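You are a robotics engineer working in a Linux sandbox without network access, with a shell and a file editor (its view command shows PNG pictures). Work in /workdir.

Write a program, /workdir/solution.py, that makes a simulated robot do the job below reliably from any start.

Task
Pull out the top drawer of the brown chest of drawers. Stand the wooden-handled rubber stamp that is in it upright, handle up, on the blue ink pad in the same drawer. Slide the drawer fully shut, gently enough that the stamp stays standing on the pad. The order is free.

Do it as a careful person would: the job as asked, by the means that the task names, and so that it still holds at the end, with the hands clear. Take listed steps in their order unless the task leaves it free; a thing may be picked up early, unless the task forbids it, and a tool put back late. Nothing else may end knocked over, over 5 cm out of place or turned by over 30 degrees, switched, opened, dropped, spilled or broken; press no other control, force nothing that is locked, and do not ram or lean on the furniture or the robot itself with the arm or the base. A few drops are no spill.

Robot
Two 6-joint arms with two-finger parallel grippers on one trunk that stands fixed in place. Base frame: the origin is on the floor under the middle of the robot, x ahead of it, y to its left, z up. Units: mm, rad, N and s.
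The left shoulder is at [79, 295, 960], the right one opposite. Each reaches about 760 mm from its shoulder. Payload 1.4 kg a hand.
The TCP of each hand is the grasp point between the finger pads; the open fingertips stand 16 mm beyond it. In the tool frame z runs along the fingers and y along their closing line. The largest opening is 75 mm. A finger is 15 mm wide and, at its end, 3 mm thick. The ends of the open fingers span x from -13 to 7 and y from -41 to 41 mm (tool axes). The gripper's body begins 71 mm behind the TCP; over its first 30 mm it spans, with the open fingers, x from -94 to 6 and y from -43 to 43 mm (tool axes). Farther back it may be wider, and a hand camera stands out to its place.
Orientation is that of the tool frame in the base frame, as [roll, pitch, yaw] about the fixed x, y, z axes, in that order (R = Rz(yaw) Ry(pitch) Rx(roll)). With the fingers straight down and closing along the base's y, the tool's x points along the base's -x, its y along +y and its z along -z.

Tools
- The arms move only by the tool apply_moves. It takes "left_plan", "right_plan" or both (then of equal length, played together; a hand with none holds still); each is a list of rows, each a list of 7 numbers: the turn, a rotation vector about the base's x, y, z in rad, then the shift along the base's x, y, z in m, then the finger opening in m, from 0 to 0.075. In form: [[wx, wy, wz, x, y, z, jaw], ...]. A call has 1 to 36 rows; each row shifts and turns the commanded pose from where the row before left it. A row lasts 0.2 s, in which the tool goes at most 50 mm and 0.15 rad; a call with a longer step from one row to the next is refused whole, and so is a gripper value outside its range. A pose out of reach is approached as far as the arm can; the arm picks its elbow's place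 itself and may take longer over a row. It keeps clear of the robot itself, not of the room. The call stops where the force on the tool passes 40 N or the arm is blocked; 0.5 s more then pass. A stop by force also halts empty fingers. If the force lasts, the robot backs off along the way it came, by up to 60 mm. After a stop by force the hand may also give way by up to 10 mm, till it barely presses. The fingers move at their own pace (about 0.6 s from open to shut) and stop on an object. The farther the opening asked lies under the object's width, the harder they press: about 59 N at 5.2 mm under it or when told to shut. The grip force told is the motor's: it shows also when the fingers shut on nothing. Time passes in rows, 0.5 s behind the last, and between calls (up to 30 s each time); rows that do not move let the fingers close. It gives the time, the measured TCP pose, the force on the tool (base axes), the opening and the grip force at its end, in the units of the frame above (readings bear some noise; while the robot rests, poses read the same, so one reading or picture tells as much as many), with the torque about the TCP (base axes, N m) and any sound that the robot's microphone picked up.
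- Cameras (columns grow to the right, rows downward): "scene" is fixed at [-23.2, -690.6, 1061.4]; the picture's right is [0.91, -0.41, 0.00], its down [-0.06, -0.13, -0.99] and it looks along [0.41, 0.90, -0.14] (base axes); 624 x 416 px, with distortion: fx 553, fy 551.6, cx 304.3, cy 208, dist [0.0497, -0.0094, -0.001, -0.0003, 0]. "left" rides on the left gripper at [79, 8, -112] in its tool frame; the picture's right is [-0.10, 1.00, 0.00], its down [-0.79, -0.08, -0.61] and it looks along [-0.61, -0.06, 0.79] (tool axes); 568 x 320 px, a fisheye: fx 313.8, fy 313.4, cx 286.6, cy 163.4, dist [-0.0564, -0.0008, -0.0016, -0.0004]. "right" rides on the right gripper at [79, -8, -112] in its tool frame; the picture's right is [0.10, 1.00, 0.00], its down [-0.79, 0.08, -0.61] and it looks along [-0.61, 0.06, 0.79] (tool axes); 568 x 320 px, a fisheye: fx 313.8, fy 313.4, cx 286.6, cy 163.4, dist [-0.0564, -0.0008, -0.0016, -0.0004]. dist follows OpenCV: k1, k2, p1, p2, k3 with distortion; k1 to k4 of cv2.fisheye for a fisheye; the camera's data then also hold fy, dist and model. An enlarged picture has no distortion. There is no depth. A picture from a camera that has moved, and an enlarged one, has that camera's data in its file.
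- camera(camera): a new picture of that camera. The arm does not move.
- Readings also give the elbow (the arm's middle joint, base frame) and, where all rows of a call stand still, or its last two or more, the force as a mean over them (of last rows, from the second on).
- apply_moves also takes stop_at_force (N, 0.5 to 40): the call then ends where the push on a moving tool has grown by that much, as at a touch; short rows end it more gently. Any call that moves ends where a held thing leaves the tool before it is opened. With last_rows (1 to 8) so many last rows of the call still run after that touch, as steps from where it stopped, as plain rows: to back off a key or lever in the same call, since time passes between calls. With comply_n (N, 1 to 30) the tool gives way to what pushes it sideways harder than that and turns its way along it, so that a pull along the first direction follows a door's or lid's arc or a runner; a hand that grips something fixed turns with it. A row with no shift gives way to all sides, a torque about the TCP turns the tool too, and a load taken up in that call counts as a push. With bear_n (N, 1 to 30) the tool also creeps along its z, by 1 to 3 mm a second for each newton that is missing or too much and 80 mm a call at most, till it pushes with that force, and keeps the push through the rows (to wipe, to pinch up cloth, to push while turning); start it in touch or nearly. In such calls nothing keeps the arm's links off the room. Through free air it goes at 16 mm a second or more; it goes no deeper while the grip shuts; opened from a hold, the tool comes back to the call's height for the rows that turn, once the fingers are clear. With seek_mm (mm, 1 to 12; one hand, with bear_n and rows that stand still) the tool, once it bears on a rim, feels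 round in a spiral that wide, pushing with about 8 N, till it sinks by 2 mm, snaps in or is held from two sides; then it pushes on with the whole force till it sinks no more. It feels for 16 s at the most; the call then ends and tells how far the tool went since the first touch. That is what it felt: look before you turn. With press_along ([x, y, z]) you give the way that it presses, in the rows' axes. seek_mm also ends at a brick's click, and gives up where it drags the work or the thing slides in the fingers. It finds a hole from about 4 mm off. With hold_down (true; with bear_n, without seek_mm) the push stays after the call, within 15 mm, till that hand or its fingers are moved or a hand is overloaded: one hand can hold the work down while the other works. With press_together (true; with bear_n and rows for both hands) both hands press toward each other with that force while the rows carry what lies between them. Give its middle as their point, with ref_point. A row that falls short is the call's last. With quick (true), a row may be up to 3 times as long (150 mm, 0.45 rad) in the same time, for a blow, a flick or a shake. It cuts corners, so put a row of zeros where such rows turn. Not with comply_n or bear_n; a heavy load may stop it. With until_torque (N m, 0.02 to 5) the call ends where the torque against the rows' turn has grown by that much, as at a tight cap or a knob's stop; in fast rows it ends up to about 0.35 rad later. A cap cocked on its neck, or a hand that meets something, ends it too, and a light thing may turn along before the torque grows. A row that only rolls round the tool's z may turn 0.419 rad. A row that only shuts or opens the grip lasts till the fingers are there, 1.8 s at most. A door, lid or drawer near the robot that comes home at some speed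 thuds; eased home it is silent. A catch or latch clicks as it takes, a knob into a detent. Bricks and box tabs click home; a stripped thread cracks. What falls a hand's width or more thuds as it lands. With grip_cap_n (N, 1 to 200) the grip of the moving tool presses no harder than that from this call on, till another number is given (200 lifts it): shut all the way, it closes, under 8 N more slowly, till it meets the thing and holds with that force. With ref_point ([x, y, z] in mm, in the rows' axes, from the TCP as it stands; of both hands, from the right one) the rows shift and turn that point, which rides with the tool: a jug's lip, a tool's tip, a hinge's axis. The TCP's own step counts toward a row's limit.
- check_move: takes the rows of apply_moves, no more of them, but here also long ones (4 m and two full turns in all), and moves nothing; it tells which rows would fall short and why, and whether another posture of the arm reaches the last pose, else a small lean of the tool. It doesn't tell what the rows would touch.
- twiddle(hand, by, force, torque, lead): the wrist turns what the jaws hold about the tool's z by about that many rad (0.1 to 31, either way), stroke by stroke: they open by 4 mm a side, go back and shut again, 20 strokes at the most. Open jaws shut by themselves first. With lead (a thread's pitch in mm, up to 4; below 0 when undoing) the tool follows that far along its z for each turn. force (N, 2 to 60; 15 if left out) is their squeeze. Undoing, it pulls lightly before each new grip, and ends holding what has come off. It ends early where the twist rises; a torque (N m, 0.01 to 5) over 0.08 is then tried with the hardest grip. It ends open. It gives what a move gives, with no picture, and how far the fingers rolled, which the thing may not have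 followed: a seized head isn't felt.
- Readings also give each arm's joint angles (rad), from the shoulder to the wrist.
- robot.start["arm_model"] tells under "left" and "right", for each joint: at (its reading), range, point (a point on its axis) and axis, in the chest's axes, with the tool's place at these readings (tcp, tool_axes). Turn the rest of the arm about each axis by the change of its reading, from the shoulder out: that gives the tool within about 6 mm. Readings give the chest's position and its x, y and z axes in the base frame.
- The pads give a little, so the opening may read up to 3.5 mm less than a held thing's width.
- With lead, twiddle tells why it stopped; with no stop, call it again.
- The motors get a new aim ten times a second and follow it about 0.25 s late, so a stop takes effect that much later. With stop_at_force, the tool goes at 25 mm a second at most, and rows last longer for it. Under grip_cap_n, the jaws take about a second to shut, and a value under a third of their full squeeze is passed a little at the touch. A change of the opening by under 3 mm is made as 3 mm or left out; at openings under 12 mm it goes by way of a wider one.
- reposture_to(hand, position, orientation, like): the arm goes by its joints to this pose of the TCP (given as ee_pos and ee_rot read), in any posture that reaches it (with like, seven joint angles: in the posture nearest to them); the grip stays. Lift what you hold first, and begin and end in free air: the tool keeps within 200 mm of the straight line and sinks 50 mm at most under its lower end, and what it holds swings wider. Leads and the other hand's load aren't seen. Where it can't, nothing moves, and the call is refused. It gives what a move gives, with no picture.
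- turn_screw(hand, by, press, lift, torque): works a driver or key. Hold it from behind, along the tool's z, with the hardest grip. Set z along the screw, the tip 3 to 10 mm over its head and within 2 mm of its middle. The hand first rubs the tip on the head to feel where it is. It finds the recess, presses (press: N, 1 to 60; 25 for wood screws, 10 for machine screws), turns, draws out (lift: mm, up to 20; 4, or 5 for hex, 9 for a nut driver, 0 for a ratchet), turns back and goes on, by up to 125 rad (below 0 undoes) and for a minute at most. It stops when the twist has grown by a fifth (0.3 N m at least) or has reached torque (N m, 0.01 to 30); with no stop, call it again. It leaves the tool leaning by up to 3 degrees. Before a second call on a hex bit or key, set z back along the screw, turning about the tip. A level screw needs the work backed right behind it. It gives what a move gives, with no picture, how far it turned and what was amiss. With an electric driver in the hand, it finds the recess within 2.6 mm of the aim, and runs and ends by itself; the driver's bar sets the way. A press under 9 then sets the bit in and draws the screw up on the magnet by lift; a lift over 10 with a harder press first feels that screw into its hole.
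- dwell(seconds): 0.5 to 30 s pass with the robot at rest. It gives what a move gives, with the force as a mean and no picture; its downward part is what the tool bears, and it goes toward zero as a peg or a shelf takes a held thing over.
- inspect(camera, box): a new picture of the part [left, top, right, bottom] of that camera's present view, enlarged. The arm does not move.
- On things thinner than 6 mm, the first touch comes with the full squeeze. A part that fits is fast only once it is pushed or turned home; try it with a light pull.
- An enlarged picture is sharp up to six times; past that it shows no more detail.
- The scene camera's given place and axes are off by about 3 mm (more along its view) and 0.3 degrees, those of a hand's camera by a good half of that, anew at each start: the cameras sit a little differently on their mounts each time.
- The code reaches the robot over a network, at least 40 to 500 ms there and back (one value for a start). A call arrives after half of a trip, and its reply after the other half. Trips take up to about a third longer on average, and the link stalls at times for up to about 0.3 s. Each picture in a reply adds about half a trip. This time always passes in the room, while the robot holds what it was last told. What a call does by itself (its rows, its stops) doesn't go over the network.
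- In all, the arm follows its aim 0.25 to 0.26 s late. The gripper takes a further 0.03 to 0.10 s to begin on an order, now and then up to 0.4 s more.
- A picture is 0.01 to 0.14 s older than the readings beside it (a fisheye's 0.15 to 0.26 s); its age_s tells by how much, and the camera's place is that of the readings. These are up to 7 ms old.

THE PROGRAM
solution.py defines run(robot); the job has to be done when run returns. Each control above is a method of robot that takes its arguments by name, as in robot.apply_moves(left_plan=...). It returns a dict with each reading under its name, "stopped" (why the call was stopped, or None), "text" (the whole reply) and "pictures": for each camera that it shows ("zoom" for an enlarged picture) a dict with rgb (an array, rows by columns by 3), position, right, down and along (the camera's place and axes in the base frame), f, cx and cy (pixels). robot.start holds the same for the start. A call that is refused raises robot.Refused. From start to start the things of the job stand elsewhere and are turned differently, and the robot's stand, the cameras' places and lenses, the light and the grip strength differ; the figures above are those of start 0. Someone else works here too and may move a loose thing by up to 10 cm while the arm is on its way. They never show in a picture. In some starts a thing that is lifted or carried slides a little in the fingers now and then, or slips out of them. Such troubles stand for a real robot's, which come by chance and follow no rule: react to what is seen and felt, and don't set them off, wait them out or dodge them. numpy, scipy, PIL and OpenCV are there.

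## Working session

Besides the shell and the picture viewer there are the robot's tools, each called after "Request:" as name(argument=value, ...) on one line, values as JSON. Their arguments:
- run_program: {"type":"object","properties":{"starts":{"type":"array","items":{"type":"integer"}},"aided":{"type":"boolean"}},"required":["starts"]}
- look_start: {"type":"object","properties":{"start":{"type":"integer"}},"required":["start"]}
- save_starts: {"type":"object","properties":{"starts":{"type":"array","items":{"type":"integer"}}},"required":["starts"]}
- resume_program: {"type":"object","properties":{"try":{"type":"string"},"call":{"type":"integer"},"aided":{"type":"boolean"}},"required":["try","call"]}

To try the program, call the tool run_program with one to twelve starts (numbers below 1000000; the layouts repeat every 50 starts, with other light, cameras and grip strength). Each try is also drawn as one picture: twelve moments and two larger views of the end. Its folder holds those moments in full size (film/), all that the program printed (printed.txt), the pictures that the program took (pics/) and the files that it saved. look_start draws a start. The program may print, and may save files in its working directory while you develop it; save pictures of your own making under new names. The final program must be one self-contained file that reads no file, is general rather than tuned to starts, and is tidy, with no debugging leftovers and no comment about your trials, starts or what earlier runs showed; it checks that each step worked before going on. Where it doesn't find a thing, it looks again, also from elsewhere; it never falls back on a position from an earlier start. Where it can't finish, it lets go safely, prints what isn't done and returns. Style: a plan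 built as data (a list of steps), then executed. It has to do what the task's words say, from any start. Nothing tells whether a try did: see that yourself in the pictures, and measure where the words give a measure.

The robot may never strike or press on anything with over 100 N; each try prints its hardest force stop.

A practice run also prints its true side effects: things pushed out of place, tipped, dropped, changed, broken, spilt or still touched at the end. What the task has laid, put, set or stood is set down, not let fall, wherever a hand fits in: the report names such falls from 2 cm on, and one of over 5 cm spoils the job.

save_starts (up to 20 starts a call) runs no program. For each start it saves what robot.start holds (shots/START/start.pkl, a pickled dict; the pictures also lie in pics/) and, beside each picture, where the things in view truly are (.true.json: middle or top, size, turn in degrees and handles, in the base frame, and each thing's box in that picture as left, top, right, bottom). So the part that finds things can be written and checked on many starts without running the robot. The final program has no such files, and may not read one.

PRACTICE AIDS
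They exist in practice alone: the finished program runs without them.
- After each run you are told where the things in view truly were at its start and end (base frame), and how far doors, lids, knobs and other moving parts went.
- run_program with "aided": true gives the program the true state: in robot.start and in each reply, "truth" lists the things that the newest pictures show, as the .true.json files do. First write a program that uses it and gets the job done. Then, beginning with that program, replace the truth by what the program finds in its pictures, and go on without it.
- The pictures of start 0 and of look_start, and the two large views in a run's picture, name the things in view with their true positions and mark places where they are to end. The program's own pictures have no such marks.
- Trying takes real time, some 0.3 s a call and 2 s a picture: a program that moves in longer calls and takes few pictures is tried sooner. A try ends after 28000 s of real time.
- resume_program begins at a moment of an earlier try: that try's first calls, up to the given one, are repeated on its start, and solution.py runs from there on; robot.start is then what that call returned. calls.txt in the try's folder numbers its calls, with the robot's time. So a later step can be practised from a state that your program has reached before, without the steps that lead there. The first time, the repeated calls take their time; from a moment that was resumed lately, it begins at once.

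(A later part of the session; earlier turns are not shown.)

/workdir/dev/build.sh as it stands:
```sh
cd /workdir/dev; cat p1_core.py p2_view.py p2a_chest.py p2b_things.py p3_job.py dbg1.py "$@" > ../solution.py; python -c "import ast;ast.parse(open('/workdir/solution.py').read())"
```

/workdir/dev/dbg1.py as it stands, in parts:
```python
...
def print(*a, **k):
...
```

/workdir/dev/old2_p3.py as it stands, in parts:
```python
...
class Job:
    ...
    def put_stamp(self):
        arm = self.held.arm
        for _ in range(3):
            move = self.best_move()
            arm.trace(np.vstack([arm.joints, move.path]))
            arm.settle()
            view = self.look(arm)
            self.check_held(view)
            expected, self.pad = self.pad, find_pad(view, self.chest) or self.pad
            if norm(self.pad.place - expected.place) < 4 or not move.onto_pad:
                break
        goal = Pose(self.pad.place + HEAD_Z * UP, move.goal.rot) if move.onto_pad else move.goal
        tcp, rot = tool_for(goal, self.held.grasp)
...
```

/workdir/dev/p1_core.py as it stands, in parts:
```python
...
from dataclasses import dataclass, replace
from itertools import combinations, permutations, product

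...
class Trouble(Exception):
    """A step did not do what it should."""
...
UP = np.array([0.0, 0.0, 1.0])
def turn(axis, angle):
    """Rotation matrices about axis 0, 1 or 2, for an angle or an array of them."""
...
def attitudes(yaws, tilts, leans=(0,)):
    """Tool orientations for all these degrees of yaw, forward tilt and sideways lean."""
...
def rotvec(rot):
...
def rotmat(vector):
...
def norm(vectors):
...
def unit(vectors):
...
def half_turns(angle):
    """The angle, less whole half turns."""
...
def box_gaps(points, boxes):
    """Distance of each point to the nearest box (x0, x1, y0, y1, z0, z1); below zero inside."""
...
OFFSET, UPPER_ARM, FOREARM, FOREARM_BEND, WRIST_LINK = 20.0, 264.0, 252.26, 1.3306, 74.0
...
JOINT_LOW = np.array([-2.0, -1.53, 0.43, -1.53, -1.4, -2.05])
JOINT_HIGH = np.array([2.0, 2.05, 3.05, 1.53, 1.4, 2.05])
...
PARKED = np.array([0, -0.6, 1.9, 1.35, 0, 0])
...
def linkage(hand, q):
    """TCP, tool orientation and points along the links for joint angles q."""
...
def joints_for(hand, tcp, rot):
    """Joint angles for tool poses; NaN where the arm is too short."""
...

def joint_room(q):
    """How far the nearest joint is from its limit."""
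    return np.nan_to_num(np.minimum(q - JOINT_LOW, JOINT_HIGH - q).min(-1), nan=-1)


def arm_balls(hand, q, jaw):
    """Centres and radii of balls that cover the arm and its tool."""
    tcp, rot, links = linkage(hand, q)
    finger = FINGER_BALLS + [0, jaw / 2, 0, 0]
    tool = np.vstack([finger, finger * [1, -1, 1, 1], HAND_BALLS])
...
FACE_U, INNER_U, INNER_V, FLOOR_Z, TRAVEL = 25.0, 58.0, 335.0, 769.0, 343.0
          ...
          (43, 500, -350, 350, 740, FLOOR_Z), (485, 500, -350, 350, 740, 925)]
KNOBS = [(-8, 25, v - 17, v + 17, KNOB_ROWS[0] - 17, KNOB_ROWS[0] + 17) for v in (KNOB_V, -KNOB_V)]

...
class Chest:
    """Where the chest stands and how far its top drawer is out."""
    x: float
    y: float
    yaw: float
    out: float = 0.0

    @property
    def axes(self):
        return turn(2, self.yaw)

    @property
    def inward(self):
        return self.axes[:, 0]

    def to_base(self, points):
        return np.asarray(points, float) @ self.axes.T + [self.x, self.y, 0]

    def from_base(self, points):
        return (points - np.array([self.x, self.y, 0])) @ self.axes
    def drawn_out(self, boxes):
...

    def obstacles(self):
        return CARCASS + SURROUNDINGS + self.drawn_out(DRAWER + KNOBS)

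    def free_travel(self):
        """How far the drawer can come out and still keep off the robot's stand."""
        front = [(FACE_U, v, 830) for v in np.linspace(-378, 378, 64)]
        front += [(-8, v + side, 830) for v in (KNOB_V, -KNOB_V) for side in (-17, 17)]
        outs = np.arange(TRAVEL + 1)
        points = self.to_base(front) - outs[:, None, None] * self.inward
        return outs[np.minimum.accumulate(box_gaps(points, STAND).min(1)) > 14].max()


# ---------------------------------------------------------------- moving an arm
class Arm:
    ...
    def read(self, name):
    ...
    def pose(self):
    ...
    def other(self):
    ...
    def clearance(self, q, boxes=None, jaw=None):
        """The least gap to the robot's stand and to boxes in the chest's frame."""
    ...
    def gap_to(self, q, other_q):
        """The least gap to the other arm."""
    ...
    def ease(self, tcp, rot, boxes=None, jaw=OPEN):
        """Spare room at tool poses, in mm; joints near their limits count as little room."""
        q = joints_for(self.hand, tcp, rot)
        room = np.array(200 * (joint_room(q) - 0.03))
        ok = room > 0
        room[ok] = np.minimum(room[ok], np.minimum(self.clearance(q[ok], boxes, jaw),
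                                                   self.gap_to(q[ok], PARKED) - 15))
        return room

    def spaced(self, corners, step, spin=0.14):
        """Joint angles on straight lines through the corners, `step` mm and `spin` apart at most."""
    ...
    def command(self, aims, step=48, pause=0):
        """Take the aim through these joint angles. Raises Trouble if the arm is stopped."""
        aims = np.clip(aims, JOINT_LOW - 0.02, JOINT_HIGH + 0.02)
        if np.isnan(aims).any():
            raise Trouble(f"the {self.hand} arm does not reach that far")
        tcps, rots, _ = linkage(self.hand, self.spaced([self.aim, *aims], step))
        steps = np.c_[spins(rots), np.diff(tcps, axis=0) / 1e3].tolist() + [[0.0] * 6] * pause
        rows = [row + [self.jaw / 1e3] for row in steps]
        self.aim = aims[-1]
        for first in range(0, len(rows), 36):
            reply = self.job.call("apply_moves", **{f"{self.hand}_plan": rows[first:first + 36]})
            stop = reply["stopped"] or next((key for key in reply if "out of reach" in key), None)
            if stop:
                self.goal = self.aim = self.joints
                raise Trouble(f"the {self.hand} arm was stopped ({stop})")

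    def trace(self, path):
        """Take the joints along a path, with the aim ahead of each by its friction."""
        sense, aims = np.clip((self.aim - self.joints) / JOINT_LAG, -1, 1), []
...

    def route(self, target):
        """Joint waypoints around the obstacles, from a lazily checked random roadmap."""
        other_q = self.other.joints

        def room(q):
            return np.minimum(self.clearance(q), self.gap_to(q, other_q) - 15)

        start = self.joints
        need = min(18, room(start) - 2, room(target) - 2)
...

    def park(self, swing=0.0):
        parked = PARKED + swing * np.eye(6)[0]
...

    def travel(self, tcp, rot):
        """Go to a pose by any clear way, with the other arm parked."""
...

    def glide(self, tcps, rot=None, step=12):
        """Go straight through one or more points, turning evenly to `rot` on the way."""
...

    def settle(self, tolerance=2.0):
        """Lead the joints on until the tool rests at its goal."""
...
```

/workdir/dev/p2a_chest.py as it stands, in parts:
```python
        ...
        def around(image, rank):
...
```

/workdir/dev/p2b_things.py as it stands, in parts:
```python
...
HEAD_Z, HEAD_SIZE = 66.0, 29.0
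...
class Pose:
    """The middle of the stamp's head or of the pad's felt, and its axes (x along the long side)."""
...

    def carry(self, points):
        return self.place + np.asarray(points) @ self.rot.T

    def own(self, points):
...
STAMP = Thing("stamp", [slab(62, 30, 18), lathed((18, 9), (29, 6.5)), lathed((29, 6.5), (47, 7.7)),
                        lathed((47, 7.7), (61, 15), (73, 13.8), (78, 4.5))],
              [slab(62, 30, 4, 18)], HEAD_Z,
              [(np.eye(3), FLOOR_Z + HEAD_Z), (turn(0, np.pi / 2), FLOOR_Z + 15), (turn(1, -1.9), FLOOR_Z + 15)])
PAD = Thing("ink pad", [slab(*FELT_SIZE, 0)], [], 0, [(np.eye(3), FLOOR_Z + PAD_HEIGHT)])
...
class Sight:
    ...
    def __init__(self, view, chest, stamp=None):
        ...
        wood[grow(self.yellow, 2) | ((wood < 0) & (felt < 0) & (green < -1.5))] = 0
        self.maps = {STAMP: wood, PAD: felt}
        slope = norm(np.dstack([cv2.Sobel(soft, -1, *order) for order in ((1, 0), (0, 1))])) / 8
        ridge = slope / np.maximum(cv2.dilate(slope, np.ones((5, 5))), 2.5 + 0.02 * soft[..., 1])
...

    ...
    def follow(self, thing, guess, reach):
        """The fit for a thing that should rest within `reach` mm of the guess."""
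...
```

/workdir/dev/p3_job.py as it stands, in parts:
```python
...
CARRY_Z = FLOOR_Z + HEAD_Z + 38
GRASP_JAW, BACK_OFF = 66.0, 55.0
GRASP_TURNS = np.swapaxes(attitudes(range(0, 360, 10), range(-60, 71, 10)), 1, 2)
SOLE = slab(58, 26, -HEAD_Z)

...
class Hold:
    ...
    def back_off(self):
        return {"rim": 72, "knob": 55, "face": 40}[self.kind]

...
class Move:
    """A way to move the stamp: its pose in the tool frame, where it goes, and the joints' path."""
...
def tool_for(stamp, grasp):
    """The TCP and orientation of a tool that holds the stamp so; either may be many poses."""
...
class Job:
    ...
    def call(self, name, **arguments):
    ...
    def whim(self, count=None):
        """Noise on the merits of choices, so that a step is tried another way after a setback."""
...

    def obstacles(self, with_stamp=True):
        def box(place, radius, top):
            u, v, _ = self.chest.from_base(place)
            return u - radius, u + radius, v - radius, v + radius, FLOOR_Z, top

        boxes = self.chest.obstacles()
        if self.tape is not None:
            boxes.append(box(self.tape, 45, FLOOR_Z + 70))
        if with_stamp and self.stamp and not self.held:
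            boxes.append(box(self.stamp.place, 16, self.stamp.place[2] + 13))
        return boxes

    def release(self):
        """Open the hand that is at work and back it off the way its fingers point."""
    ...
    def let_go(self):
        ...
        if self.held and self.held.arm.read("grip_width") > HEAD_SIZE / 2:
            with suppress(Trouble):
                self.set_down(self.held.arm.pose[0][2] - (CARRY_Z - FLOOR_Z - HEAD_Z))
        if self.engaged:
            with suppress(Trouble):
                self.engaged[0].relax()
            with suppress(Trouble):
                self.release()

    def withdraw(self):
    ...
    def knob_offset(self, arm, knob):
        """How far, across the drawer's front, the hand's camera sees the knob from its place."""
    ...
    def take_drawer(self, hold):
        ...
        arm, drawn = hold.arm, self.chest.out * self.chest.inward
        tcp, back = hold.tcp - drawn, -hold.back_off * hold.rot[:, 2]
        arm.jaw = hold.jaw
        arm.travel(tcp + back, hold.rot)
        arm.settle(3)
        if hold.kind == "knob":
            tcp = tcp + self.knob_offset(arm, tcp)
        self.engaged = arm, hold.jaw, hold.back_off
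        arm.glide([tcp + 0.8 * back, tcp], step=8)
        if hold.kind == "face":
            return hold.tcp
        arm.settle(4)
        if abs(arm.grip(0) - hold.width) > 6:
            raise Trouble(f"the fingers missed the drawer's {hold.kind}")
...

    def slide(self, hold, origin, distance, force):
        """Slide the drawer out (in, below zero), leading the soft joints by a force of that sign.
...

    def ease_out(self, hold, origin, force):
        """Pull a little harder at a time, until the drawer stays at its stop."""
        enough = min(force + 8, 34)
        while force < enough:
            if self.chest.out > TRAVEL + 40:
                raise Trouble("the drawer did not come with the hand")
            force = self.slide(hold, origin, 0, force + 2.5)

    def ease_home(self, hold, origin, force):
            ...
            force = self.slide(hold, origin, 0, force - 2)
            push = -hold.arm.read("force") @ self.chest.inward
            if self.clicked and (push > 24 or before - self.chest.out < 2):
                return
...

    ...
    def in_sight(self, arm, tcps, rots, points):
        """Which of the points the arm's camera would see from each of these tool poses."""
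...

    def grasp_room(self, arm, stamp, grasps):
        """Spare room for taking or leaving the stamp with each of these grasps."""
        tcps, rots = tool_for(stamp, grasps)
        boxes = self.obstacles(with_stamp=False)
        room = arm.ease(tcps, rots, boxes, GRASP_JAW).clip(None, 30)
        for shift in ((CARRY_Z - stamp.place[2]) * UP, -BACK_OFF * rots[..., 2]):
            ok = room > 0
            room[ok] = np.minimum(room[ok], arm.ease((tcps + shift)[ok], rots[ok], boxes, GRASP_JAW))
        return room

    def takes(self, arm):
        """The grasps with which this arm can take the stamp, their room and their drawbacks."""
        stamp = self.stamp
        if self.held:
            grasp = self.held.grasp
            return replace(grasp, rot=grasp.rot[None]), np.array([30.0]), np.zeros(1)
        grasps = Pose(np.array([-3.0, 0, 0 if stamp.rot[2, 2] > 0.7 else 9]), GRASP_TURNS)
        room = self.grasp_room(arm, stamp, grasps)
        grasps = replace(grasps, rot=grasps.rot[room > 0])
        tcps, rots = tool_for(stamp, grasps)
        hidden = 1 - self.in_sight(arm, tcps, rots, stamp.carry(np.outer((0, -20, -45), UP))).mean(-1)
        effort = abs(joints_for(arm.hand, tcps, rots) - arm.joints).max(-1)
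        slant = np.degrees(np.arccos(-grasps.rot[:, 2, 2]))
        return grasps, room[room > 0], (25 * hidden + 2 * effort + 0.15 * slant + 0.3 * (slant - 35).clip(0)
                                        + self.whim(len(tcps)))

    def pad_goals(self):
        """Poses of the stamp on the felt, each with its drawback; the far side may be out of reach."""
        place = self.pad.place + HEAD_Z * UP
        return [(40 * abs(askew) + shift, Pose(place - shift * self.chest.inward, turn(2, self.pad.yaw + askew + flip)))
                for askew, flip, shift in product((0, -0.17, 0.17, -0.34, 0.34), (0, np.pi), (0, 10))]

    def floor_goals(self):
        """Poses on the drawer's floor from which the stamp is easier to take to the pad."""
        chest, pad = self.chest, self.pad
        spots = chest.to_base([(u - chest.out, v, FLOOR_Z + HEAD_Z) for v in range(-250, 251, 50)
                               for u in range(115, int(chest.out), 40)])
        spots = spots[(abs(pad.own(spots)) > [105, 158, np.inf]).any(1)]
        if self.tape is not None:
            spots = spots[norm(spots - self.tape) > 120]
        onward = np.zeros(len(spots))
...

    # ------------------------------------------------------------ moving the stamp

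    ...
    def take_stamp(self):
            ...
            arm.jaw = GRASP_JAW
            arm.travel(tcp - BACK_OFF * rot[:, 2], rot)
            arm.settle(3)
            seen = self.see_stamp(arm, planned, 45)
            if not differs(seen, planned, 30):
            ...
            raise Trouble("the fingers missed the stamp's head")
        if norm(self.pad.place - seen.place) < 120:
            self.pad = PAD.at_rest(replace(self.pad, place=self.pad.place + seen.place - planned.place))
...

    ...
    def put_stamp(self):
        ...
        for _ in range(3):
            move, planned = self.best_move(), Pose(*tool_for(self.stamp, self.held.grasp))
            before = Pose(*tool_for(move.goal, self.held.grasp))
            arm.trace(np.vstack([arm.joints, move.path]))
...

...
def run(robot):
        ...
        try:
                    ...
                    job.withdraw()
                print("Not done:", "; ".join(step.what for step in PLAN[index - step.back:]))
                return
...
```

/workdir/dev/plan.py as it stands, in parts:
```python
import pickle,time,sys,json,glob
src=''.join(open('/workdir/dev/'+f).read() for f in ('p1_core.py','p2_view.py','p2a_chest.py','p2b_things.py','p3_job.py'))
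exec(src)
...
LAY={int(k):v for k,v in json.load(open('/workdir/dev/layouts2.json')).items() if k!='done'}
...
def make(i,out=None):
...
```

```bash
cd /workdir/dev; cp p1_core.py old3_p1.py; cp p3_job.py old3_p3.py; python - <<'E'
s=open('p1_core.py').read()
def rep(a,b):
    global s
    assert s.count(a)==1,(s.count(a),a)
    s=s.replace(a,b)
rep('''def joint_room(q):
    """How far the nearest joint is from its limit."""
    return np.nan_to_num(np.minimum(q - JOINT_LOW, JOINT_HIGH - q).min(-1), nan=-1)
''','''def joint_room(q):
    """How far the nearest joint is from its limit."""
    return np.nan_to_num(np.minimum(q - JOINT_LOW, JOINT_HIGH - q).min(-1), nan=-1)


def spare_reach(q):
    """By how much the elbow could still stretch the arm."""
    return (UPPER_ARM + FOREARM) * (1 - np.cos((q[..., 2] - np.pi / 2 + FOREARM_BEND) / 2))
''')
rep('''        """Spare room at tool poses, in mm; joints near their limits count as little room."""
        q = joints_for(self.hand, tcp, rot)
        room = np.array(200 * (joint_room(q) - 0.03))
        ok = room > 0
        room[ok] = np.minimum(room[ok], np.minimum(self.clearance(q[ok], boxes, jaw),
                                                   self.gap_to(q[ok], PARKED) - 15))
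        return room
''','''        """Spare room at tool poses, in mm; joints near their limits count as little room."""
        q = joints_for(self.hand, tcp, rot)
        ok, room = joint_room(q) > 0.03, np.full(q.shape[:-1], -np.inf)
        q = q[ok]
        room[ok] = np.min([250 * joint_room(q) - 12, spare_reach(q) - 5,
                           self.clearance(q, boxes, jaw), self.gap_to(q, PARKED) - 15], 0)
        return room
''')
rep('''            if stop:
                self.goal = self.aim = self.joints
''','''            if stop:
                self.job.call("reposture_to", hand=self.hand, position=self.read("ee_pos").tolist(),
                              orientation=self.read("ee_rot").tolist(),
                              like=self.read("joint angles").tolist())
                self.goal = self.aim = self.joints
''')
a=s.index('    def route(self, target):'); b=s.index('    def park(self')
s=s[:a]+'''    def roadmap(self, target):
        """Postures to pass through: the two ends, ways out of them, and random ones around."""
        ends, rng = np.array([self.joints, target]), self.job.rng
        tcps, rots, _ = linkage(self.hand, ends)
        exits = np.vstack([joints_for(self.hand, tcps + up * UP - back * rots[..., 2], rots)
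                           for up, back in ((40, 0), (90, 0), (0, 50), (0, 100), (40, 40))])
        others = (rng.choice([*ends, ends.mean(0), PARKED], 500)
                  + rng.normal(size=(500, 6)) * rng.uniform(0.05, 0.45, (500, 1)))
        others = others[joint_room(others) > 0.05]
        return np.vstack([ends, PARKED, exits[joint_room(exits) > 0.03],
                          others[self.clearance(others) > 25][:70]])

    def route(self, target):
        """Joint waypoints of the best way to the target: short, and the roomier the better."""
        nodes, other_q = self.roadmap(target), self.other.joints

        def room(q):
            return np.minimum(self.clearance(q), self.gap_to(q, other_q) - 15)

        def toll(rooms):
            return 1 + np.exp((48 - rooms) / 11)

        lengths = norm((nodes[:, None] - nodes) * [2, 2, 2, 1, 1, 0.7])
        costs, least = 0.3 + lengths * toll(np.maximum.outer(*[room(nodes)] * 2)), {}
        while True:
            before, way = shortest_path(costs, indices=1, return_predecessors=True)[1], [0]
            while way[-1] != 1:
                way.append(before[way[-1]])
            legs = list(zip(way, way[1:]))
            if all(leg in least for leg in legs):
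                break
            for a, b in set(legs) - set(least):
                rooms = room(np.linspace(nodes[a], nodes[b], int(20 * lengths[a, b]) + 3))
                costs[a, b] = costs[b, a] = 0.3 + lengths[a, b] * toll(rooms).mean()
                least[a, b] = least[b, a] = rooms.min()
        if min(least[leg] for leg in legs) < min(15, *room(nodes[:2])) - 8:
            raise Trouble(f"the {self.hand} arm has no clear way")
        return [nodes[i] for i in way for _ in range(1 if i < 2 else 2)]

'''+s[b:]
open('p1_core.py','w').write(s)

s=open('p2b_things.py').read()
rep('''        self.maps = {STAMP: wood, PAD: felt}
''','''        shaded = near & view.free & self.dim & (warm > 0.09)
        if shaded.sum() > 2 * (wood[near] > 0).sum():
            wood[shaded] = 1
        self.maps = {STAMP: wood, PAD: felt}
''')
open('p2b_things.py','w').write(s)

s=open('p3_job.py').read()
rep('''GRASP_TURNS = np.swapaxes(attitudes(range(0, 360, 10), range(-60, 71, 10)), 1, 2)
''','''GRASP_TURNS = np.swapaxes(attitudes(range(0, 360, 12), range(-60, 71, 10), (-15, 0, 15)), 1, 2)
NEEDED_ROOMS = (10, 2, -6, -14)
''')
rep('''    def obstacles(self, with_stamp=True):
        def box(place, radius, top):
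            u, v, _ = self.chest.from_base(place)
            return u - radius, u + radius, v - radius, v + radius, FLOOR_Z, top

        boxes = self.chest.obstacles()
        if self.tape is not None:
            boxes.append(box(self.tape, 45, FLOOR_Z + 70))
        if with_stamp and self.stamp and not self.held:
            boxes.append(box(self.stamp.place, 16, self.stamp.place[2] + 13))
        return boxes
''','''    def obstacles(self):
        """What a hand on its way keeps off: the chest, and all that may stand in the drawer."""
        return self.chest.obstacles() + self.chest.drawn_out([CONTENTS])

    def obstacles_inside(self):
        """What a hand at work in the drawer keeps off: the chest and the tape measure."""
        boxes = self.chest.obstacles()
        if self.tape is not None:
            u, v, _ = self.chest.from_base(self.tape)
            boxes += [(u - a, u + a, v - b, v + b, FLOOR_Z, FLOOR_Z + 68) for a, b in permutations((42, 26))]
        return boxes
''')
rep('''            with suppress(Trouble):
                self.release()

''','''            with suppress(Trouble):
                self.release()
        with suppress(Trouble):
            self.withdraw()

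''')
rep('''                with suppress(Trouble):
                    job.withdraw()
                print("Not done:"''','''                print("Not done:"''')
rep('''return {"rim": 72, "knob": 55, "face": 40}[self.kind]''','''return {"rim": 72, "knob": 50, "face": 40}[self.kind]''')
rep('''        tcp, back = hold.tcp - drawn, -hold.back_off * hold.rot[:, 2]
        arm.jaw = hold.jaw
        arm.travel(tcp + back, hold.rot)
        arm.settle(3)
        if hold.kind == "knob":
            tcp = tcp + self.knob_offset(arm, tcp)
        self.engaged = arm, hold.jaw, hold.back_off
        arm.glide([tcp + 0.8 * back, tcp], step=8)
        if hold.kind == "face":
            return hold.tcp
        arm.settle(4)
''','''        tcp, inward = hold.tcp - drawn, self.chest.inward
        arm.jaw = hold.jaw
        back = arm.come_near(tcp, hold.rot, hold.back_off)
        if hold.kind == "knob":
            tcp = tcp + self.knob_offset(arm, tcp)
        self.engaged = arm, hold.jaw, hold.back_off
        arm.glide([tcp + 0.8 * back, tcp], step=8)
        if hold.kind == "face":
            return hold.tcp
        short = (tcp - arm.pose[0]) @ inward
        if hold.kind == "knob" and short > 4:
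            arm.glide(tcp - (short + 2) * inward, step=8)
        arm.settle(4)
''')
rep('''        enough = min(force + 8, 34)
        while force < enough:
            if self.chest.out > TRAVEL + 40:
                raise Trouble("the drawer did not come with the hand")
            force = self.slide(hold, origin, 0, force + 2.5)
''','''        enough, sliding = min(force + 8, 34), self.pull(hold.arm)
        while force < enough:
            before = self.chest.out
            if before > TRAVEL + 50:
                raise Trouble("the drawer did not come with the hand")
            force = self.slide(hold, origin, 0, force + 2)
            if self.chest.out - before < 2.5 and self.pull(hold.arm) > sliding + 6:
                return
''')
rep('''            push = -hold.arm.read("force") @ self.chest.inward
            if self.clicked and (push > 24 or before - self.chest.out < 2):''','''            if self.clicked and (self.pull(hold.arm) < -24 or before - self.chest.out < 2):''')
rep('''    def ease_out(self''','''    def pull(self, arm):
        return arm.read("force") @ self.chest.inward

    def ease_out(self''')
a=s.index('    def grasp_room(self'); b=s.index('    # ------------------------------------------------------------ moving the stamp')
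s=s[:a]+'''    def grasp_room(self, arm, stamp, grasps):
        """Spare room for taking or leaving the stamp with each of these grasps."""
        tcps, rots = tool_for(stamp, grasps)
        boxes, room = self.obstacles_inside(), np.full(len(tcps), 30.0)
        for shift in (0, (CARRY_Z - stamp.place[2]) * UP, -BACK_OFF * rots[..., 2]):
            ok = room > NEEDED_ROOMS[-1]
            room[ok] = np.minimum(room[ok], arm.ease((tcps + shift)[ok], rots[ok], boxes, GRASP_JAW))
        return room

    def grasps(self, arm, stamp):
        """The grasps that this arm has for the stamp in this pose, and the room for each."""
        grasps = Pose(np.array([-3.0, 0, 2 if stamp.upright else 8]), GRASP_TURNS)
        room = self.grasp_room(arm, stamp, grasps)
        ok = room > max(room.max() - 30, NEEDED_ROOMS[-1])
        return replace(grasps, rot=grasps.rot[ok]), room[ok]

    def takes(self, arm):
        """The grasps with which this arm can take the stamp, their room and their drawbacks."""
        stamp = self.stamp
        if self.held:
            grasp = self.held.grasp
            return replace(grasp, rot=grasp.rot[None]), np.array([30.0]), np.zeros(1)
        grasps, room = self.grasps(arm, stamp)
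        tcps, rots = tool_for(stamp, grasps)
        hidden = 1 - self.in_sight(arm, tcps, rots, stamp.carry(np.outer((0, -20, -45), UP))).mean(-1)
        effort = abs(joints_for(arm.hand, tcps, rots) - arm.joints).max(-1)
        slant, lean = np.degrees(np.arccos(-grasps.rot[:, 2, 2])), abs(grasps.rot[:, 1, 2])
        return grasps, room, (25 * hidden + 2 * effort + 0.15 * slant + 0.3 * (slant - 35).clip(0)
                              + 25 * lean + self.whim(len(tcps)))

    def pad_goals(self):
        """Poses of the stamp on the felt: each with its drawback and the room that is to follow."""
        place = self.pad.place + HEAD_Z * UP
        return [(Pose(place - shift * self.chest.inward, turn(2, self.pad.yaw + askew + flip)),
                 40 * abs(askew) + shift, np.inf)
                for askew, flip, shift in product((0, -0.17, 0.17, -0.34, 0.34), (0, np.pi), (0, 10))]

    def floor_goals(self):
        """Poses on the drawer's floor from which the stamp is easier to take to the pad."""
        chest, pad = self.chest, self.pad
        spots = chest.to_base([(u - chest.out, v, FLOOR_Z + HEAD_Z) for v in range(-250, 251, 50)
                               for u in range(130, int(chest.out), 45)])
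        spots = spots[(abs(pad.own(spots)) > [105, 158, np.inf]).any(1)]
        if self.tape is not None:
            spots = spots[norm(spots - self.tape) > 120]
        onward = np.full(len(spots), -np.inf)
        for arm in self.arms:
            grasps, room = self.grasps(arm, Pose(pad.place + HEAD_Z * UP, pad.rot))
            best = np.argsort(-room)[:60]
            grasps, room = replace(grasps, rot=grasps.rot[best]), room[best]
            for i, spot in enumerate(spots):
                both = np.minimum(room, self.grasp_room(arm, Pose(spot, pad.rot), grasps))
                onward[i] = both.max(initial=onward[i])
        merit = onward - 0.02 * norm(spots - pad.place)
        return [(Pose(spots[i], turn(2, pad.yaw + askew)), 20 * abs(half_turns(askew)) - merit[i], onward[i])
                for i in np.argsort(-merit)[:6] for askew in np.arange(8) * np.pi / 4]

    def carry_path(self, arm, grasp, goal, need):
        """The joints' path for a low carry that keeps the arm and the stamp clear, if there is one."""
        start, boxes = self.stamp, self.obstacles_inside()
        walls = [box for box in boxes if box[5] > FLOOR_Z]
        here, there = (np.r_[pose.place[:2], CARRY_Z] for pose in (start, goal))
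        short = rotvec(goal.rot @ start.rot.T) + 1e-9
        for spin, detour in product((short, short - 2 * np.pi * unit(short)), (0, -50, 50, -100, 100)):
            count = int(max((norm(there - here) + 2 * abs(detour)) / 12, norm(spin) / 0.08)) + 2
            share = np.linspace(0, 1, count)[:, None]
            heads = here + share * (there - here) + np.sin(np.pi * share) * detour * self.chest.inward
            turns = rotmat(share * spin) @ start.rot
            tcps, rots = tool_for(Pose(heads, turns), grasp)
            gaps = box_gaps(self.chest.from_base(heads - 50 * turns[..., 2]), walls)
            rooms = arm.ease(tcps, rots, boxes, HEAD_SIZE)
            if (gaps.min() > min(45, gaps[0] - 1, gaps[-1] - 1)
                    and rooms.min() > min(need, max(rooms[0] - 2, -25))):
                return joints_for(arm.hand, tcps, rots)
        return None

    def best_move(self):
        """The best move onto the pad, else to a better place on the floor; tight ones come last."""
        takes = {arm: self.takes(arm) for arm in ([self.held.arm] if self.held else self.arms)}

        @cache
        def options(goals):
            found = []
            for (goal, drawback, onward), arm in product(goals(), takes):
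                grasps, room, drawbacks = takes[arm]
                room = np.minimum(room, self.grasp_room(arm, goal, grasps))
                merit = room - drawback - drawbacks - 2 * norm(rotvec(goal.rot @ self.stamp.rot.T))
                found += [(merit[i], min(room[i], onward), arm, replace(grasps, rot=grasps.rot[i]), goal)
                          for i in np.flatnonzero(room > NEEDED_ROOMS[-1])]
            return sorted(found, key=lambda option: -option[0])

        for need, goals in product(NEEDED_ROOMS[bool(self.held):], (self.pad_goals, self.floor_goals)):
            for merit, room, arm, grasp, goal in [option for option in options(goals) if option[1] > need][:50]:
                path = self.carry_path(arm, grasp, goal, need)
                if path is not None:
                    print('move', arm.hand, goals.__name__, 'merit', round(merit), 'room', round(room), 'z', tool_for(self.stamp, grasp)[1][:, 2], tool_for(goal, grasp)[1][:, 2], 'lean', round(grasp.rot[1, 2], 2), self.chest.from_base(goal.place), round(np.degrees(half_turns(goal.yaw - self.pad.yaw))))
                    return Move(arm, grasp, goal, path)
        raise Trouble("no hand can take the stamp to the pad")

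'''+s[b:]
rep('''            arm.travel(tcp - BACK_OFF * rot[:, 2], rot)
            arm.settle(3)
''','''            arm.come_near(tcp, rot, BACK_OFF)
''')
rep('''            move, planned = self.best_move(), Pose(*tool_for(self.stamp, self.held.grasp))
''','''            move = self.best_move()
''')
rep('''        if norm(self.pad.place - seen.place) < 120:''','''        if norm(self.pad.place - seen.place) < 120:''')
open('p3_job.py','w').write(s)

s=open('p1_core.py').read()
rep('''    def glide(self''','''    def come_near(self, tcp, rot, least):
        """Go to a place behind this pose, farther than `least` if there is room. Gives the offset."""
        backs = -np.outer([least + 25, least + 12, least], rot[:, 2])
        back = backs[self.ease(tcp + backs, rot, jaw=self.jaw).clip(None, 20).argmax()]
        self.travel(tcp + back, rot)
        self.settle(3)
        return back

    def glide(self''')
rep('''KNOBS = [''','''CONTENTS = (INNER_U, 485, -INNER_V, INNER_V, FLOOR_Z, 852)
KNOBS = [''')
rep('from itertools','from functools import cache\nfrom itertools')
open('p1_core.py','w').write(s)
s=open('p2b_things.py').read()
rep('''    def carry(self, points):''','''    @property
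    def upright(self):
        return self.rot[2, 2] > 0.7

    def carry(self, points):''')
open('p2b_things.py','w').write(s)
E
cat > t35.py <<'E'
from plan import *
for i in sorted(LAY):
    job=make(i); ch=job.chest
    t=time.time(); print(i,int(ch.x),ch.from_base(job.stamp.place)[:2].round(),end=' ')
    try:
        m=job.best_move(); t1=time.time()
        tcp,rot=tool_for(job.stamp,m.grasp); m.arm.jaw=GRASP_JAW
        way=m.arm.route(joints_for(m.arm.hand,tcp-BACK_OFF*rot[:,2],rot)); path=m.arm.spaced(way,32,0.11)
        print('     %.1f s, route %.1f s'%(t1-t,time.time()-t1),len(way),m.arm.clearance(path).astype(int)[-14:])
    except Trouble as e: print('   ',e,round(time.time()-t))
E
time python t35.py
```

```text
0 585 [-240. -146.] move right pad_goals merit -1 room 15 z [-0.3  0.1 -1. ] [ 0.2  0.2 -1. ] lean 0.25 [-145.2   60.6  848.5] 0
     0.5 s, route 0.5 s 4 [63 71 80 87 91 92 91 88 88 84 77 62 38 12]
1 635 [-254.  137.] move left floor_goals merit 7 room 12 z [-0.3 -0.3 -0.9] [ 0.2 -0.4 -0.9] lean -0.24 [-168.  100.  835.] -45
     1.2 s, route 0.5 s 4 [90 92 92 92 90 86 86 82 79 75 65 47 35 10]
2 635 [-207.   10.] move left pad_goals merit 19 room 24 z [ 0.  0. -1.] [ 0.  0. -1.] lean 0.0 [-171.9  146.2  848.5] 0
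     0.6 s, route 0.4 s 4 [92 92 92 92 90 88 85 81 78 74 70 58 46 23]
3 585 [-92.  99.] move left pad_goals merit 20 room 30 z [ 0.4  0.2 -0.9] [ 0.4 -0.3 -0.9] lean 0.0 [-92.9 194.7 848.5] 0
     0.8 s, route 0.5 s 4 [92 92 91 91 89 86 83 80 77 73 70 62 38 14]
4 590 [-168.   18.] move right pad_goals merit -31 room 13 z [ 0.5  0.7 -0.5] [ 0.7 -0.5 -0.5] lean 0.13 [-12.1 222.9 848.5] 10
     0.2 s, route 0.7 s 6 [ 92  92  92  89  86  81  75  70  65  44  44  16 -10 -36]
5 590 [127. -80.]     no hand can take the stamp to the pad 0
6 585 [-195. -183.] move right pad_goals merit 24 room 30 z [-0.2 -0.1 -1. ] [-0.1  0.1 -1. ] lean 0.0 [-203.9  132.9  848.5] 0
     0.6 s, route 0.2 s 4 [63 72 82 88 92 92 89 84 80 80 67 44 22]
7 585 [-236.  -55.] move left pad_goals merit 12 room 17 z [-0.2 -0.1 -1. ] [-0.1 -0.1 -1. ] lean 0.0 [-176.8  156.7  848.5] 0
     0.7 s, route 0.5 s 4 [92 91 91 90 87 83 79 75 71 66 63 58 41 22]
8 535 [-177.   14.] move left pad_goals merit 21 room 30 z [ 0.  0. -1.] [-0. -0. -1.] lean 0.0 [-80.6 149.5 848.5] 0
     1.0 s, route 0.4 s 2 [85 88 91 92 92 91 89 86 82 77 72 64 45 24]
9 635 [-182.   68.] move left pad_goals merit 22 room 30 z [ 0.  0. -1.] [ 0. -0. -1.] lean 0.0 [-161.5  283.4  848.5] 0
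     0.6 s, route 0.4 s 2 [82 87 90 92 92 91 84 77 71 68 68 64 47 24]
10 585 [-82. -91.] move right pad_goals merit 12 room 18 z [-0.  0. -1.] [ 0.  0. -1.] lean 0.0 [-224.8   65.8  848.5] 0
     0.8 s, route 0.3 s 2 [90 91 92 92 91 89 86 83 80 77 75 61 43 23]
11 585 [-175.   57.] move left pad_goals merit 24 room 30 z [ 0.  -0.2 -1. ] [ 0.1 -0.1 -1. ] lean 0.0 [-150.7  162.   848.5] 0
     0.8 s, route 0.3 s 2 [85 88 91 92 92 91 89 86 82 77 73 64 43 22]
12 635 [-222.   80.] move left pad_goals merit 21 room 27 z [-0.2 -0.3 -0.9] [-0.2 -0.3 -0.9] lean 0.0 [-191.4  176.   848.5] 0
     0.7 s, route 0.3 s 4 [92 92 90 87 83 80 77 75 75 74 74 61 40 20]
13 535 [-137.  -39.] move right pad_goals merit 13 room 26 z [ 0.   0.6 -0.8] [ 0.6  0.  -0.8] lean 0.0 [-55.2 180.7 848.5] 0
     0.8 s, route 0.5 s 4 [82 86 88 90 91 92 92 86 74 61 49 49 29  9]
14 535 [-110. -170.] move right pad_goals merit 18 room 26 z [ 0.4  0.3 -0.9] [ 0.2  0.5 -0.9] lean 0.0 [-123.2   94.4  848.5] 0
     0.8 s, route 0.4 s 4 [63 68 73 76 81 86 89 91 88 88 75 59 36 14]
15 635 [-199.   23.] move left pad_goals merit 14 room 25 z [ 0.  -0.3 -0.9] [ 0.1  0.3 -0.9] lean 0.0 [-178.4  211.2  848.5] 0
     0.6 s, route 0.4 s 4 [92 92 90 88 84 81 77 77 74 71 68 65 44 18]
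16 535 [-230.   82.] move left pad_goals merit 20 room 30 z [-0.3 -0.1 -0.9] [ 0.1  0.3 -0.9] lean 0.0 [-145.   201.3  848.5] 0
     0.8 s, route 0.4 s 2 [63 70 78 84 89 92 90 84 79 74 63 43 20]
17 635 [ -5. -35.] move left pad_goals merit -28 room 12 z [ 0.9 -0.1 -0.5] [ 0.3  0.8 -0.5] lean -0.13 [-86.8 187.4 848.5] -19
     0.2 s, route 0.7 s 4 [ 90  77  68  63  63  67  54  40  30  30  16  -1 -19 -36]
18 590 [ 40. -83.]     no hand can take the stamp to the pad 0
19 585 [-150.  -66.] move left pad_goals merit 11 room 30 z [-0.  -0.8 -0.6] [ 0.6  0.4 -0.6] lean 0.0 [-63.  201.7 848.5] 0
     0.4 s, route 0.7 s 6 [91 90 90 87 83 79 74 70 66 61 36 36 17  0]
20 585 [-188. -115.] move right pad_goals merit 19 room 30 z [-0.2  0.4 -0.9] [ 0.4  0.3 -0.9] lean 0.0 [-106.8   50.3  848.5] 0
     0.7 s, route 0.6 s 4 [90 91 91 92 92 92 92 91 89 86 83 62 38 14]
21 585 [-181.  -54.] move left pad_goals merit 16 room 30 z [ 0.  -0.3 -1. ] [ 0.2 -0.2 -1. ] lean -0.25 [-149.6  160.   848.5] 0
     0.7 s, route 0.8 s 4 [89 87 84 81 77 77 73 70 67 65 62 61 37 12]
22 535 [-239.   69.] move left pad_goals merit 5 room 15 z [-0.1 -0.1 -1. ] [ 0.1  0.1 -1. ] lean 0.0 [-91.4 159.  848.5] 0
     1.0 s, route 0.5 s 4 [89 91 92 92 92 92 90 88 85 82 78 62 40 22]
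23 635 [-125.  -86.] move right pad_goals merit 2 room 14 z [ 0.   0.6 -0.8] [ 0.5  0.4 -0.8] lean 0.0 [-97.5 194.6 848.5] 0
     0.4 s, route 0.6 s 4 [91 90 87 84 81 81 80 78 77 76 76 61 35  9]
24 535 [-238.  -23.] move right pad_goals merit 10 room 17 z [-0.1 -0.1 -1. ] [ 0.1 -0.1 -1. ] lean 0.0 [-76.5  29.8 848.5] 0
     0.8 s, route 0.4 s 4 [72 78 82 86 86 89 91 92 92 90 82 61 41 22]
25 535 [ -97. -102.] move right pad_goals merit 12 room 24 z [ 0.3  0.1 -1. ] [ 0.3  0.  -1. ] lean -0.25 [-54.   47.3 848.5] 0
     1.1 s, route 0.6 s 4 [90 91 92 92 92 92 92 92 86 79 67 49 30 12]
26 635 [-253.   19.] move left pad_goals merit -7 room 9 z [-0.3 -0.3 -0.9] [ 0.2 -0.4 -0.9] lean -0.24 [-156.9  176.4  848.5] 0
     1.4 s, route 0.7 s 4 [82 82 79 77 74 72 70 68 66 64 63 53 31 10]
27 585 [ -90. -131.] move left pad_goals merit 11 room 30 z [ 0.4 -0.6 -0.6] [ 0.3  0.7 -0.6] lean 0.0 [-107.9  180.8  848.5] 0
     0.5 s, route 0.8 s 6 [92 92 91 89 87 84 80 76 72 62 40 40 20  0]
28 585 [-217.  169.] move left pad_goals merit 2 room 11 z [-0.  -0.2 -1. ] [-0.1  0.1 -1. ] lean 0.0 [-239.   276.   848.5] 0
     0.7 s, route 0.4 s 4 [83 86 88 88 90 91 92 92 92 89 74 56 41 22]
29 585 [-126.  -59.] move right pad_goals merit 23 room 30 z [ 0.1  0.5 -0.9] [ 0.2  0.5 -0.9] lean 0.0 [-174.2  145.6  848.5] 0
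     1.0 s, route 0.5 s 4 [85 88 90 92 92 92 91 90 90 88 85 65 40 14]
real	0m36.003s
user	0m35.957s
sys	0m0.200s
```

```bash
cd /workdir/dev; sh build.sh
```

```text
(no output)
```

Request:
run_program(starts=[1,26,4,24,27,21], aided=true)

```text
start 1: the program ran to its end; ended at 282 s after 127 calls; force stops 0; side effects: none; picture: runs/022_start1/film.png
truly, at the start (base frame, mm): top chest drawer middle [805.0, -50.0, 810.0], slid to 0.0 (shut 0.0, open 343.0); heel strap middle [700.0, 230.0, 1015.0], turned to 0.0 degrees (shut 0.0, open 150.0); heel strap middle [700.0, 140.0, 1015.0], turned to 0.0 degrees (shut 0.0, open 150.0); right finished sandal middle [751.0, 229.0, 991.0], turned 0.0 degrees; left finished sandal middle [751.0, 141.0, 991.0], turned 0.0 degrees
truly, at the end (base frame, mm): top chest drawer middle [805.0, -50.0, 810.0], slid to -0.0 (shut 0.0, open 343.0); size stamp middle [919.0, 195.0, 822.0], turned -27.0 degrees; ink pad middle [892.0, 166.0, 777.0], turned 135.0 degrees
truly, parts that move: top chest drawer slides from 0 (shut) to 343 (open) mm: 0 at the start, 0 to 343 on the way, -0 at the end; heel strap turns from 0 (shut) to 150 (open) degrees: 0 at the start, 0 to 0 on the way, 0 at the end; heel strap turns from 0 (shut) to 150 (open) degrees: 0 at the start, 0 to 0 on the way, 0 at the end; second chest drawer slides from 0 (shut) to 343 (open) mm: 0 at the start, 0 to 0 on the way, 0 at the end; heel strap turns from 0 (shut) to 150 (open) degrees: 0 at the start, 0 to 0 on the way, 0 at the end
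Could not see that the stamp stands on the felt: the stamp had to be set down on the way.
RESULT [7.8 0.1 2. ] -10.398815240562023
The stamp stands on the ink pad and the drawer is shut.

start 26: the program ran to its end; ended at 238 s after 105 calls; force stops 0; side effects: none; picture: runs/022_start26/film.png
truly, at the start (base frame, mm): top chest drawer middle [805.0, -50.0, 810.0], slid to 0.0 (shut 0.0, open 343.0); heel strap middle [700.0, 230.0, 1015.0], turned to 0.0 degrees (shut 0.0, open 150.0); heel strap middle [700.0, 140.0, 1015.0], turned to 0.0 degrees (shut 0.0, open 150.0); right finished sandal middle [751.0, 229.0, 991.0], turned 0.0 degrees; left finished sandal middle [751.0, 141.0, 991.0], turned 0.0 degrees
truly, at the end (base frame, mm): top chest drawer middle [805.0, -50.0, 810.0], slid to -0.0 (shut 0.0, open 343.0); size stamp middle [821.0, 126.0, 822.0], turned 157.0 degrees; ink pad middle [836.0, 158.0, 777.0], turned -20.0 degrees
truly, parts that move: top chest drawer slides from 0 (shut) to 343 (open) mm: 0 at the start, 0 to 343 on the way, -0 at the end; heel strap turns from 0 (shut) to 150 (open) degrees: 0 at the start, 0 to 0 on the way, 0 at the end; heel strap turns from 0 (shut) to 150 (open) degrees: 0 at the start, 0 to 0 on the way, 0 at the end; second chest drawer slides from 0 (shut) to 343 (open) mm: 0 at the start, 0 to 0 on the way, 0 at the end; heel strap turns from 0 (shut) to 150 (open) degrees: 0 at the start, 0 to 0 on the way, 0 at the end
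RESULT [-1.1  0.9 -1.1] -17.289833469647014
The stamp stands on the ink pad and the drawer is shut.

start 4: the program ran to its end; ended at 190 s after 83 calls; force stops 0; side effects: none; picture: runs/022_start4/film.png
truly, at the start (base frame, mm): top chest drawer middle [710.0, -710.0, 810.0], slid to 0.0 (shut 0.0, open 343.0); marker pen middle [467.0, -849.0, 959.0], turned -125.0 degrees
truly, at the end (base frame, mm): top chest drawer middle [710.0, -710.0, 810.0], slid to -0.0 (shut 0.0, open 343.0)
truly, parts that move: top chest drawer slides from 0 (shut) to 343 (open) mm: 0 at the start, 0 to 343 on the way, -0 at the end; heel strap turns from 0 (shut) to 150 (open) degrees: 0 at the start, 0 to 0 on the way, 0 at the end; heel strap turns from 0 (shut) to 150 (open) degrees: 0 at the start, 0 to 0 on the way, 0 at the end; second chest drawer slides from 0 (shut) to 343 (open) mm: 0 at the start, 0 to 0 on the way, 0 at the end; kitchen scale tare button slides from 0 (shut) to 2 (open) mm: -0 at the start, -0 to -0 on the way, -0 at the end; heel strap turns from 0 (shut) to 150 (open) degrees: 0 at the start, 0 to 0 on the way, 0 at the end
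RESULT [-14.4  -0.7   2.2] -6.473147620199192
The stamp stands on the ink pad and the drawer is shut.

start 24: the program ran to its end; ended at 235 s after 100 calls; force stops 0; side effects: none; picture: runs/022_start24/film.png
truly, at the start (base frame, mm): top chest drawer middle [705.0, -100.0, 810.0], slid to 0.0 (shut 0.0, open 343.0); heel strap middle [600.0, 180.0, 1015.0], turned to 0.0 degrees (shut 0.0, open 150.0); heel strap middle [600.0, 90.0, 1015.0], turned to 0.0 degrees (shut 0.0, open 150.0); right finished sandal middle [651.0, 179.0, 991.0], turned 0.0 degrees; left finished sandal middle [651.0, 91.0, 991.0], turned 0.0 degrees; index card middle [670.0, -180.0, 951.0], turned -90.0 degrees; marker pen middle [630.0, -370.0, 959.0], turned -80.0 degrees
truly, at the end (base frame, mm): top chest drawer middle [705.0, -100.0, 810.0], slid to -0.0 (shut 0.0, open 343.0); heel strap middle [600.0, 180.0, 1015.0], turned to 0.0 degrees (shut 0.0, open 150.0); marker pen middle [630.0, -370.0, 959.0], turned -80.0 degrees; heel strap middle [600.0, 90.0, 1015.0], turned to 0.0 degrees (shut 0.0, open 150.0)
truly, parts that move: top chest drawer slides from 0 (shut) to 343 (open) mm: 0 at the start, 0 to 343 on the way, -0 at the end; heel strap turns from 0 (shut) to 150 (open) degrees: 0 at the start, 0 to 0 on the way, 0 at the end; heel strap turns from 0 (shut) to 150 (open) degrees: 0 at the start, 0 to 0 on the way, 0 at the end; second chest drawer slides from 0 (shut) to 343 (open) mm: 0 at the start, 0 to 0 on the way, 0 at the end; kitchen scale tare button slides from 0 (shut) to 2 (open) mm: -0 at the start, -0 to -0 on the way, -0 at the end; heel strap turns from 0 (shut) to 150 (open) degrees: 0 at the start, 0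 to 0 on the way, 0 at the end
RESULT [-8.9  2.3 -1.5] -12.33354073157075
The stamp stands on the ink pad and the drawer is shut.

start 27: the program ran to its end; ended at 336 s after 140 calls; force stops 0; side effects: none; picture: runs/022_start27/film.png
truly, at the start (base frame, mm): top chest drawer middle [755.0, 0.0, 810.0], slid to 0.0 (shut 0.0, open 343.0); heel strap middle [650.0, 280.0, 1015.0], turned to 0.0 degrees (shut 0.0, open 150.0); heel strap middle [650.0, 190.0, 1015.0], turned to 0.0 degrees (shut 0.0, open 150.0); right finished sandal middle [701.0, 279.0, 991.0], turned 0.0 degrees; left finished sandal middle [701.0, 191.0, 991.0], turned 0.0 degrees; index card middle [720.0, -80.0, 951.0], turned -90.0 degrees; marker pen middle [680.0, -270.0, 959.0], turned -80.0 degrees
truly, at the end (base frame, mm): top chest drawer middle [755.0, 0.0, 810.0], slid to -0.0 (shut 0.0, open 343.0); size stamp middle [825.0, 182.0, 822.0], turned 28.0 degrees; ink pad middle [841.0, 152.0, 777.0], turned -152.0 degrees; heel strap middle [650.0, 280.0, 1015.0], turned to 0.0 degrees (shut 0.0, open 150.0); heel strap middle [650.0, 190.0, 1015.0], turned to 0.0 degrees (shut 0.0, open 150.0)
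truly, parts that move: top chest drawer slides from 0 (shut) to 343 (open) mm: 0 at the start, 0 to 343 on the way, -0 at the end; heel strap turns from 0 (shut) to 150 (open) degrees: 0 at the start, 0 to 0 on the way, 0 at the end; heel strap turns from 0 (shut) to 150 (open) degrees: 0 at the start, 0 to 0 on the way, 0 at the end; second chest drawer slides from 0 (shut) to 343 (open) mm: 0 at the start, 0 to 0 on the way, 0 at the end; kitchen scale tare button slides from 0 (shut) to 2 (open) mm: -0 at the start, -0 to -0 on the way, -0 at the end
Could not pull out the top drawer: the right arm has no clear way.
RESULT [-21.1 -22.7   4.8] 5.629684260373054
Could not see that the stamp stands on the felt: the stamp overhangs the felt.
RESULT [-3.8 -2.   1. ] -16.908491148670212
The stamp stands on the ink pad and the drawer is shut.

start 21: the program ran to its end; ended at 260 s after 102 calls; force stops 0; side effects: none; picture: runs/022_start21/film.png
truly, at the start (base frame, mm): top chest drawer middle [755.0, -50.0, 810.0], slid to 0.0 (shut 0.0, open 343.0); heel strap middle [650.0, 230.0, 1015.0], turned to 0.0 degrees (shut 0.0, open 150.0); heel strap middle [650.0, 140.0, 1015.0], turned to 0.0 degrees (shut 0.0, open 150.0); right finished sandal middle [701.0, 229.0, 991.0], turned 0.0 degrees; left finished sandal middle [701.0, 141.0, 991.0], turned 0.0 degrees
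truly, at the end (base frame, mm): top chest drawer middle [755.0, -50.0, 810.0], slid to -0.0 (shut 0.0, open 343.0); size stamp middle [780.0, 107.0, 822.0], turned -180.0 degrees; ink pad middle [782.0, 145.0, 777.0], turned -1.0 degrees; heel strap middle [650.0, 230.0, 1015.0], turned to 0.0 degrees (shut 0.0, open 150.0)
truly, parts that move: top chest drawer slides from 0 (shut) to 343 (open) mm: 0 at the start, 0 to 343 on the way, -0 at the end; heel strap turns from 0 (shut) to 150 (open) degrees: 0 at the start, 0 to 0 on the way, 0 at the end; heel strap turns from 0 (shut) to 150 (open) degrees: 0 at the start, 0 to 0 on the way, 0 at the end; heel strap turns from 0 (shut) to 150 (open) degrees: 0 at the start, 0 to 0 on the way, 0 at the end; second chest drawer slides from 0 (shut) to 343 (open) mm: 0 at the start, 0 to 0 on the way, 0 at the end
RESULT [ 1.2 -4.3 -1.2] -13.946220075308993
The stamp stands on the ink pad and the drawer is shut.
```

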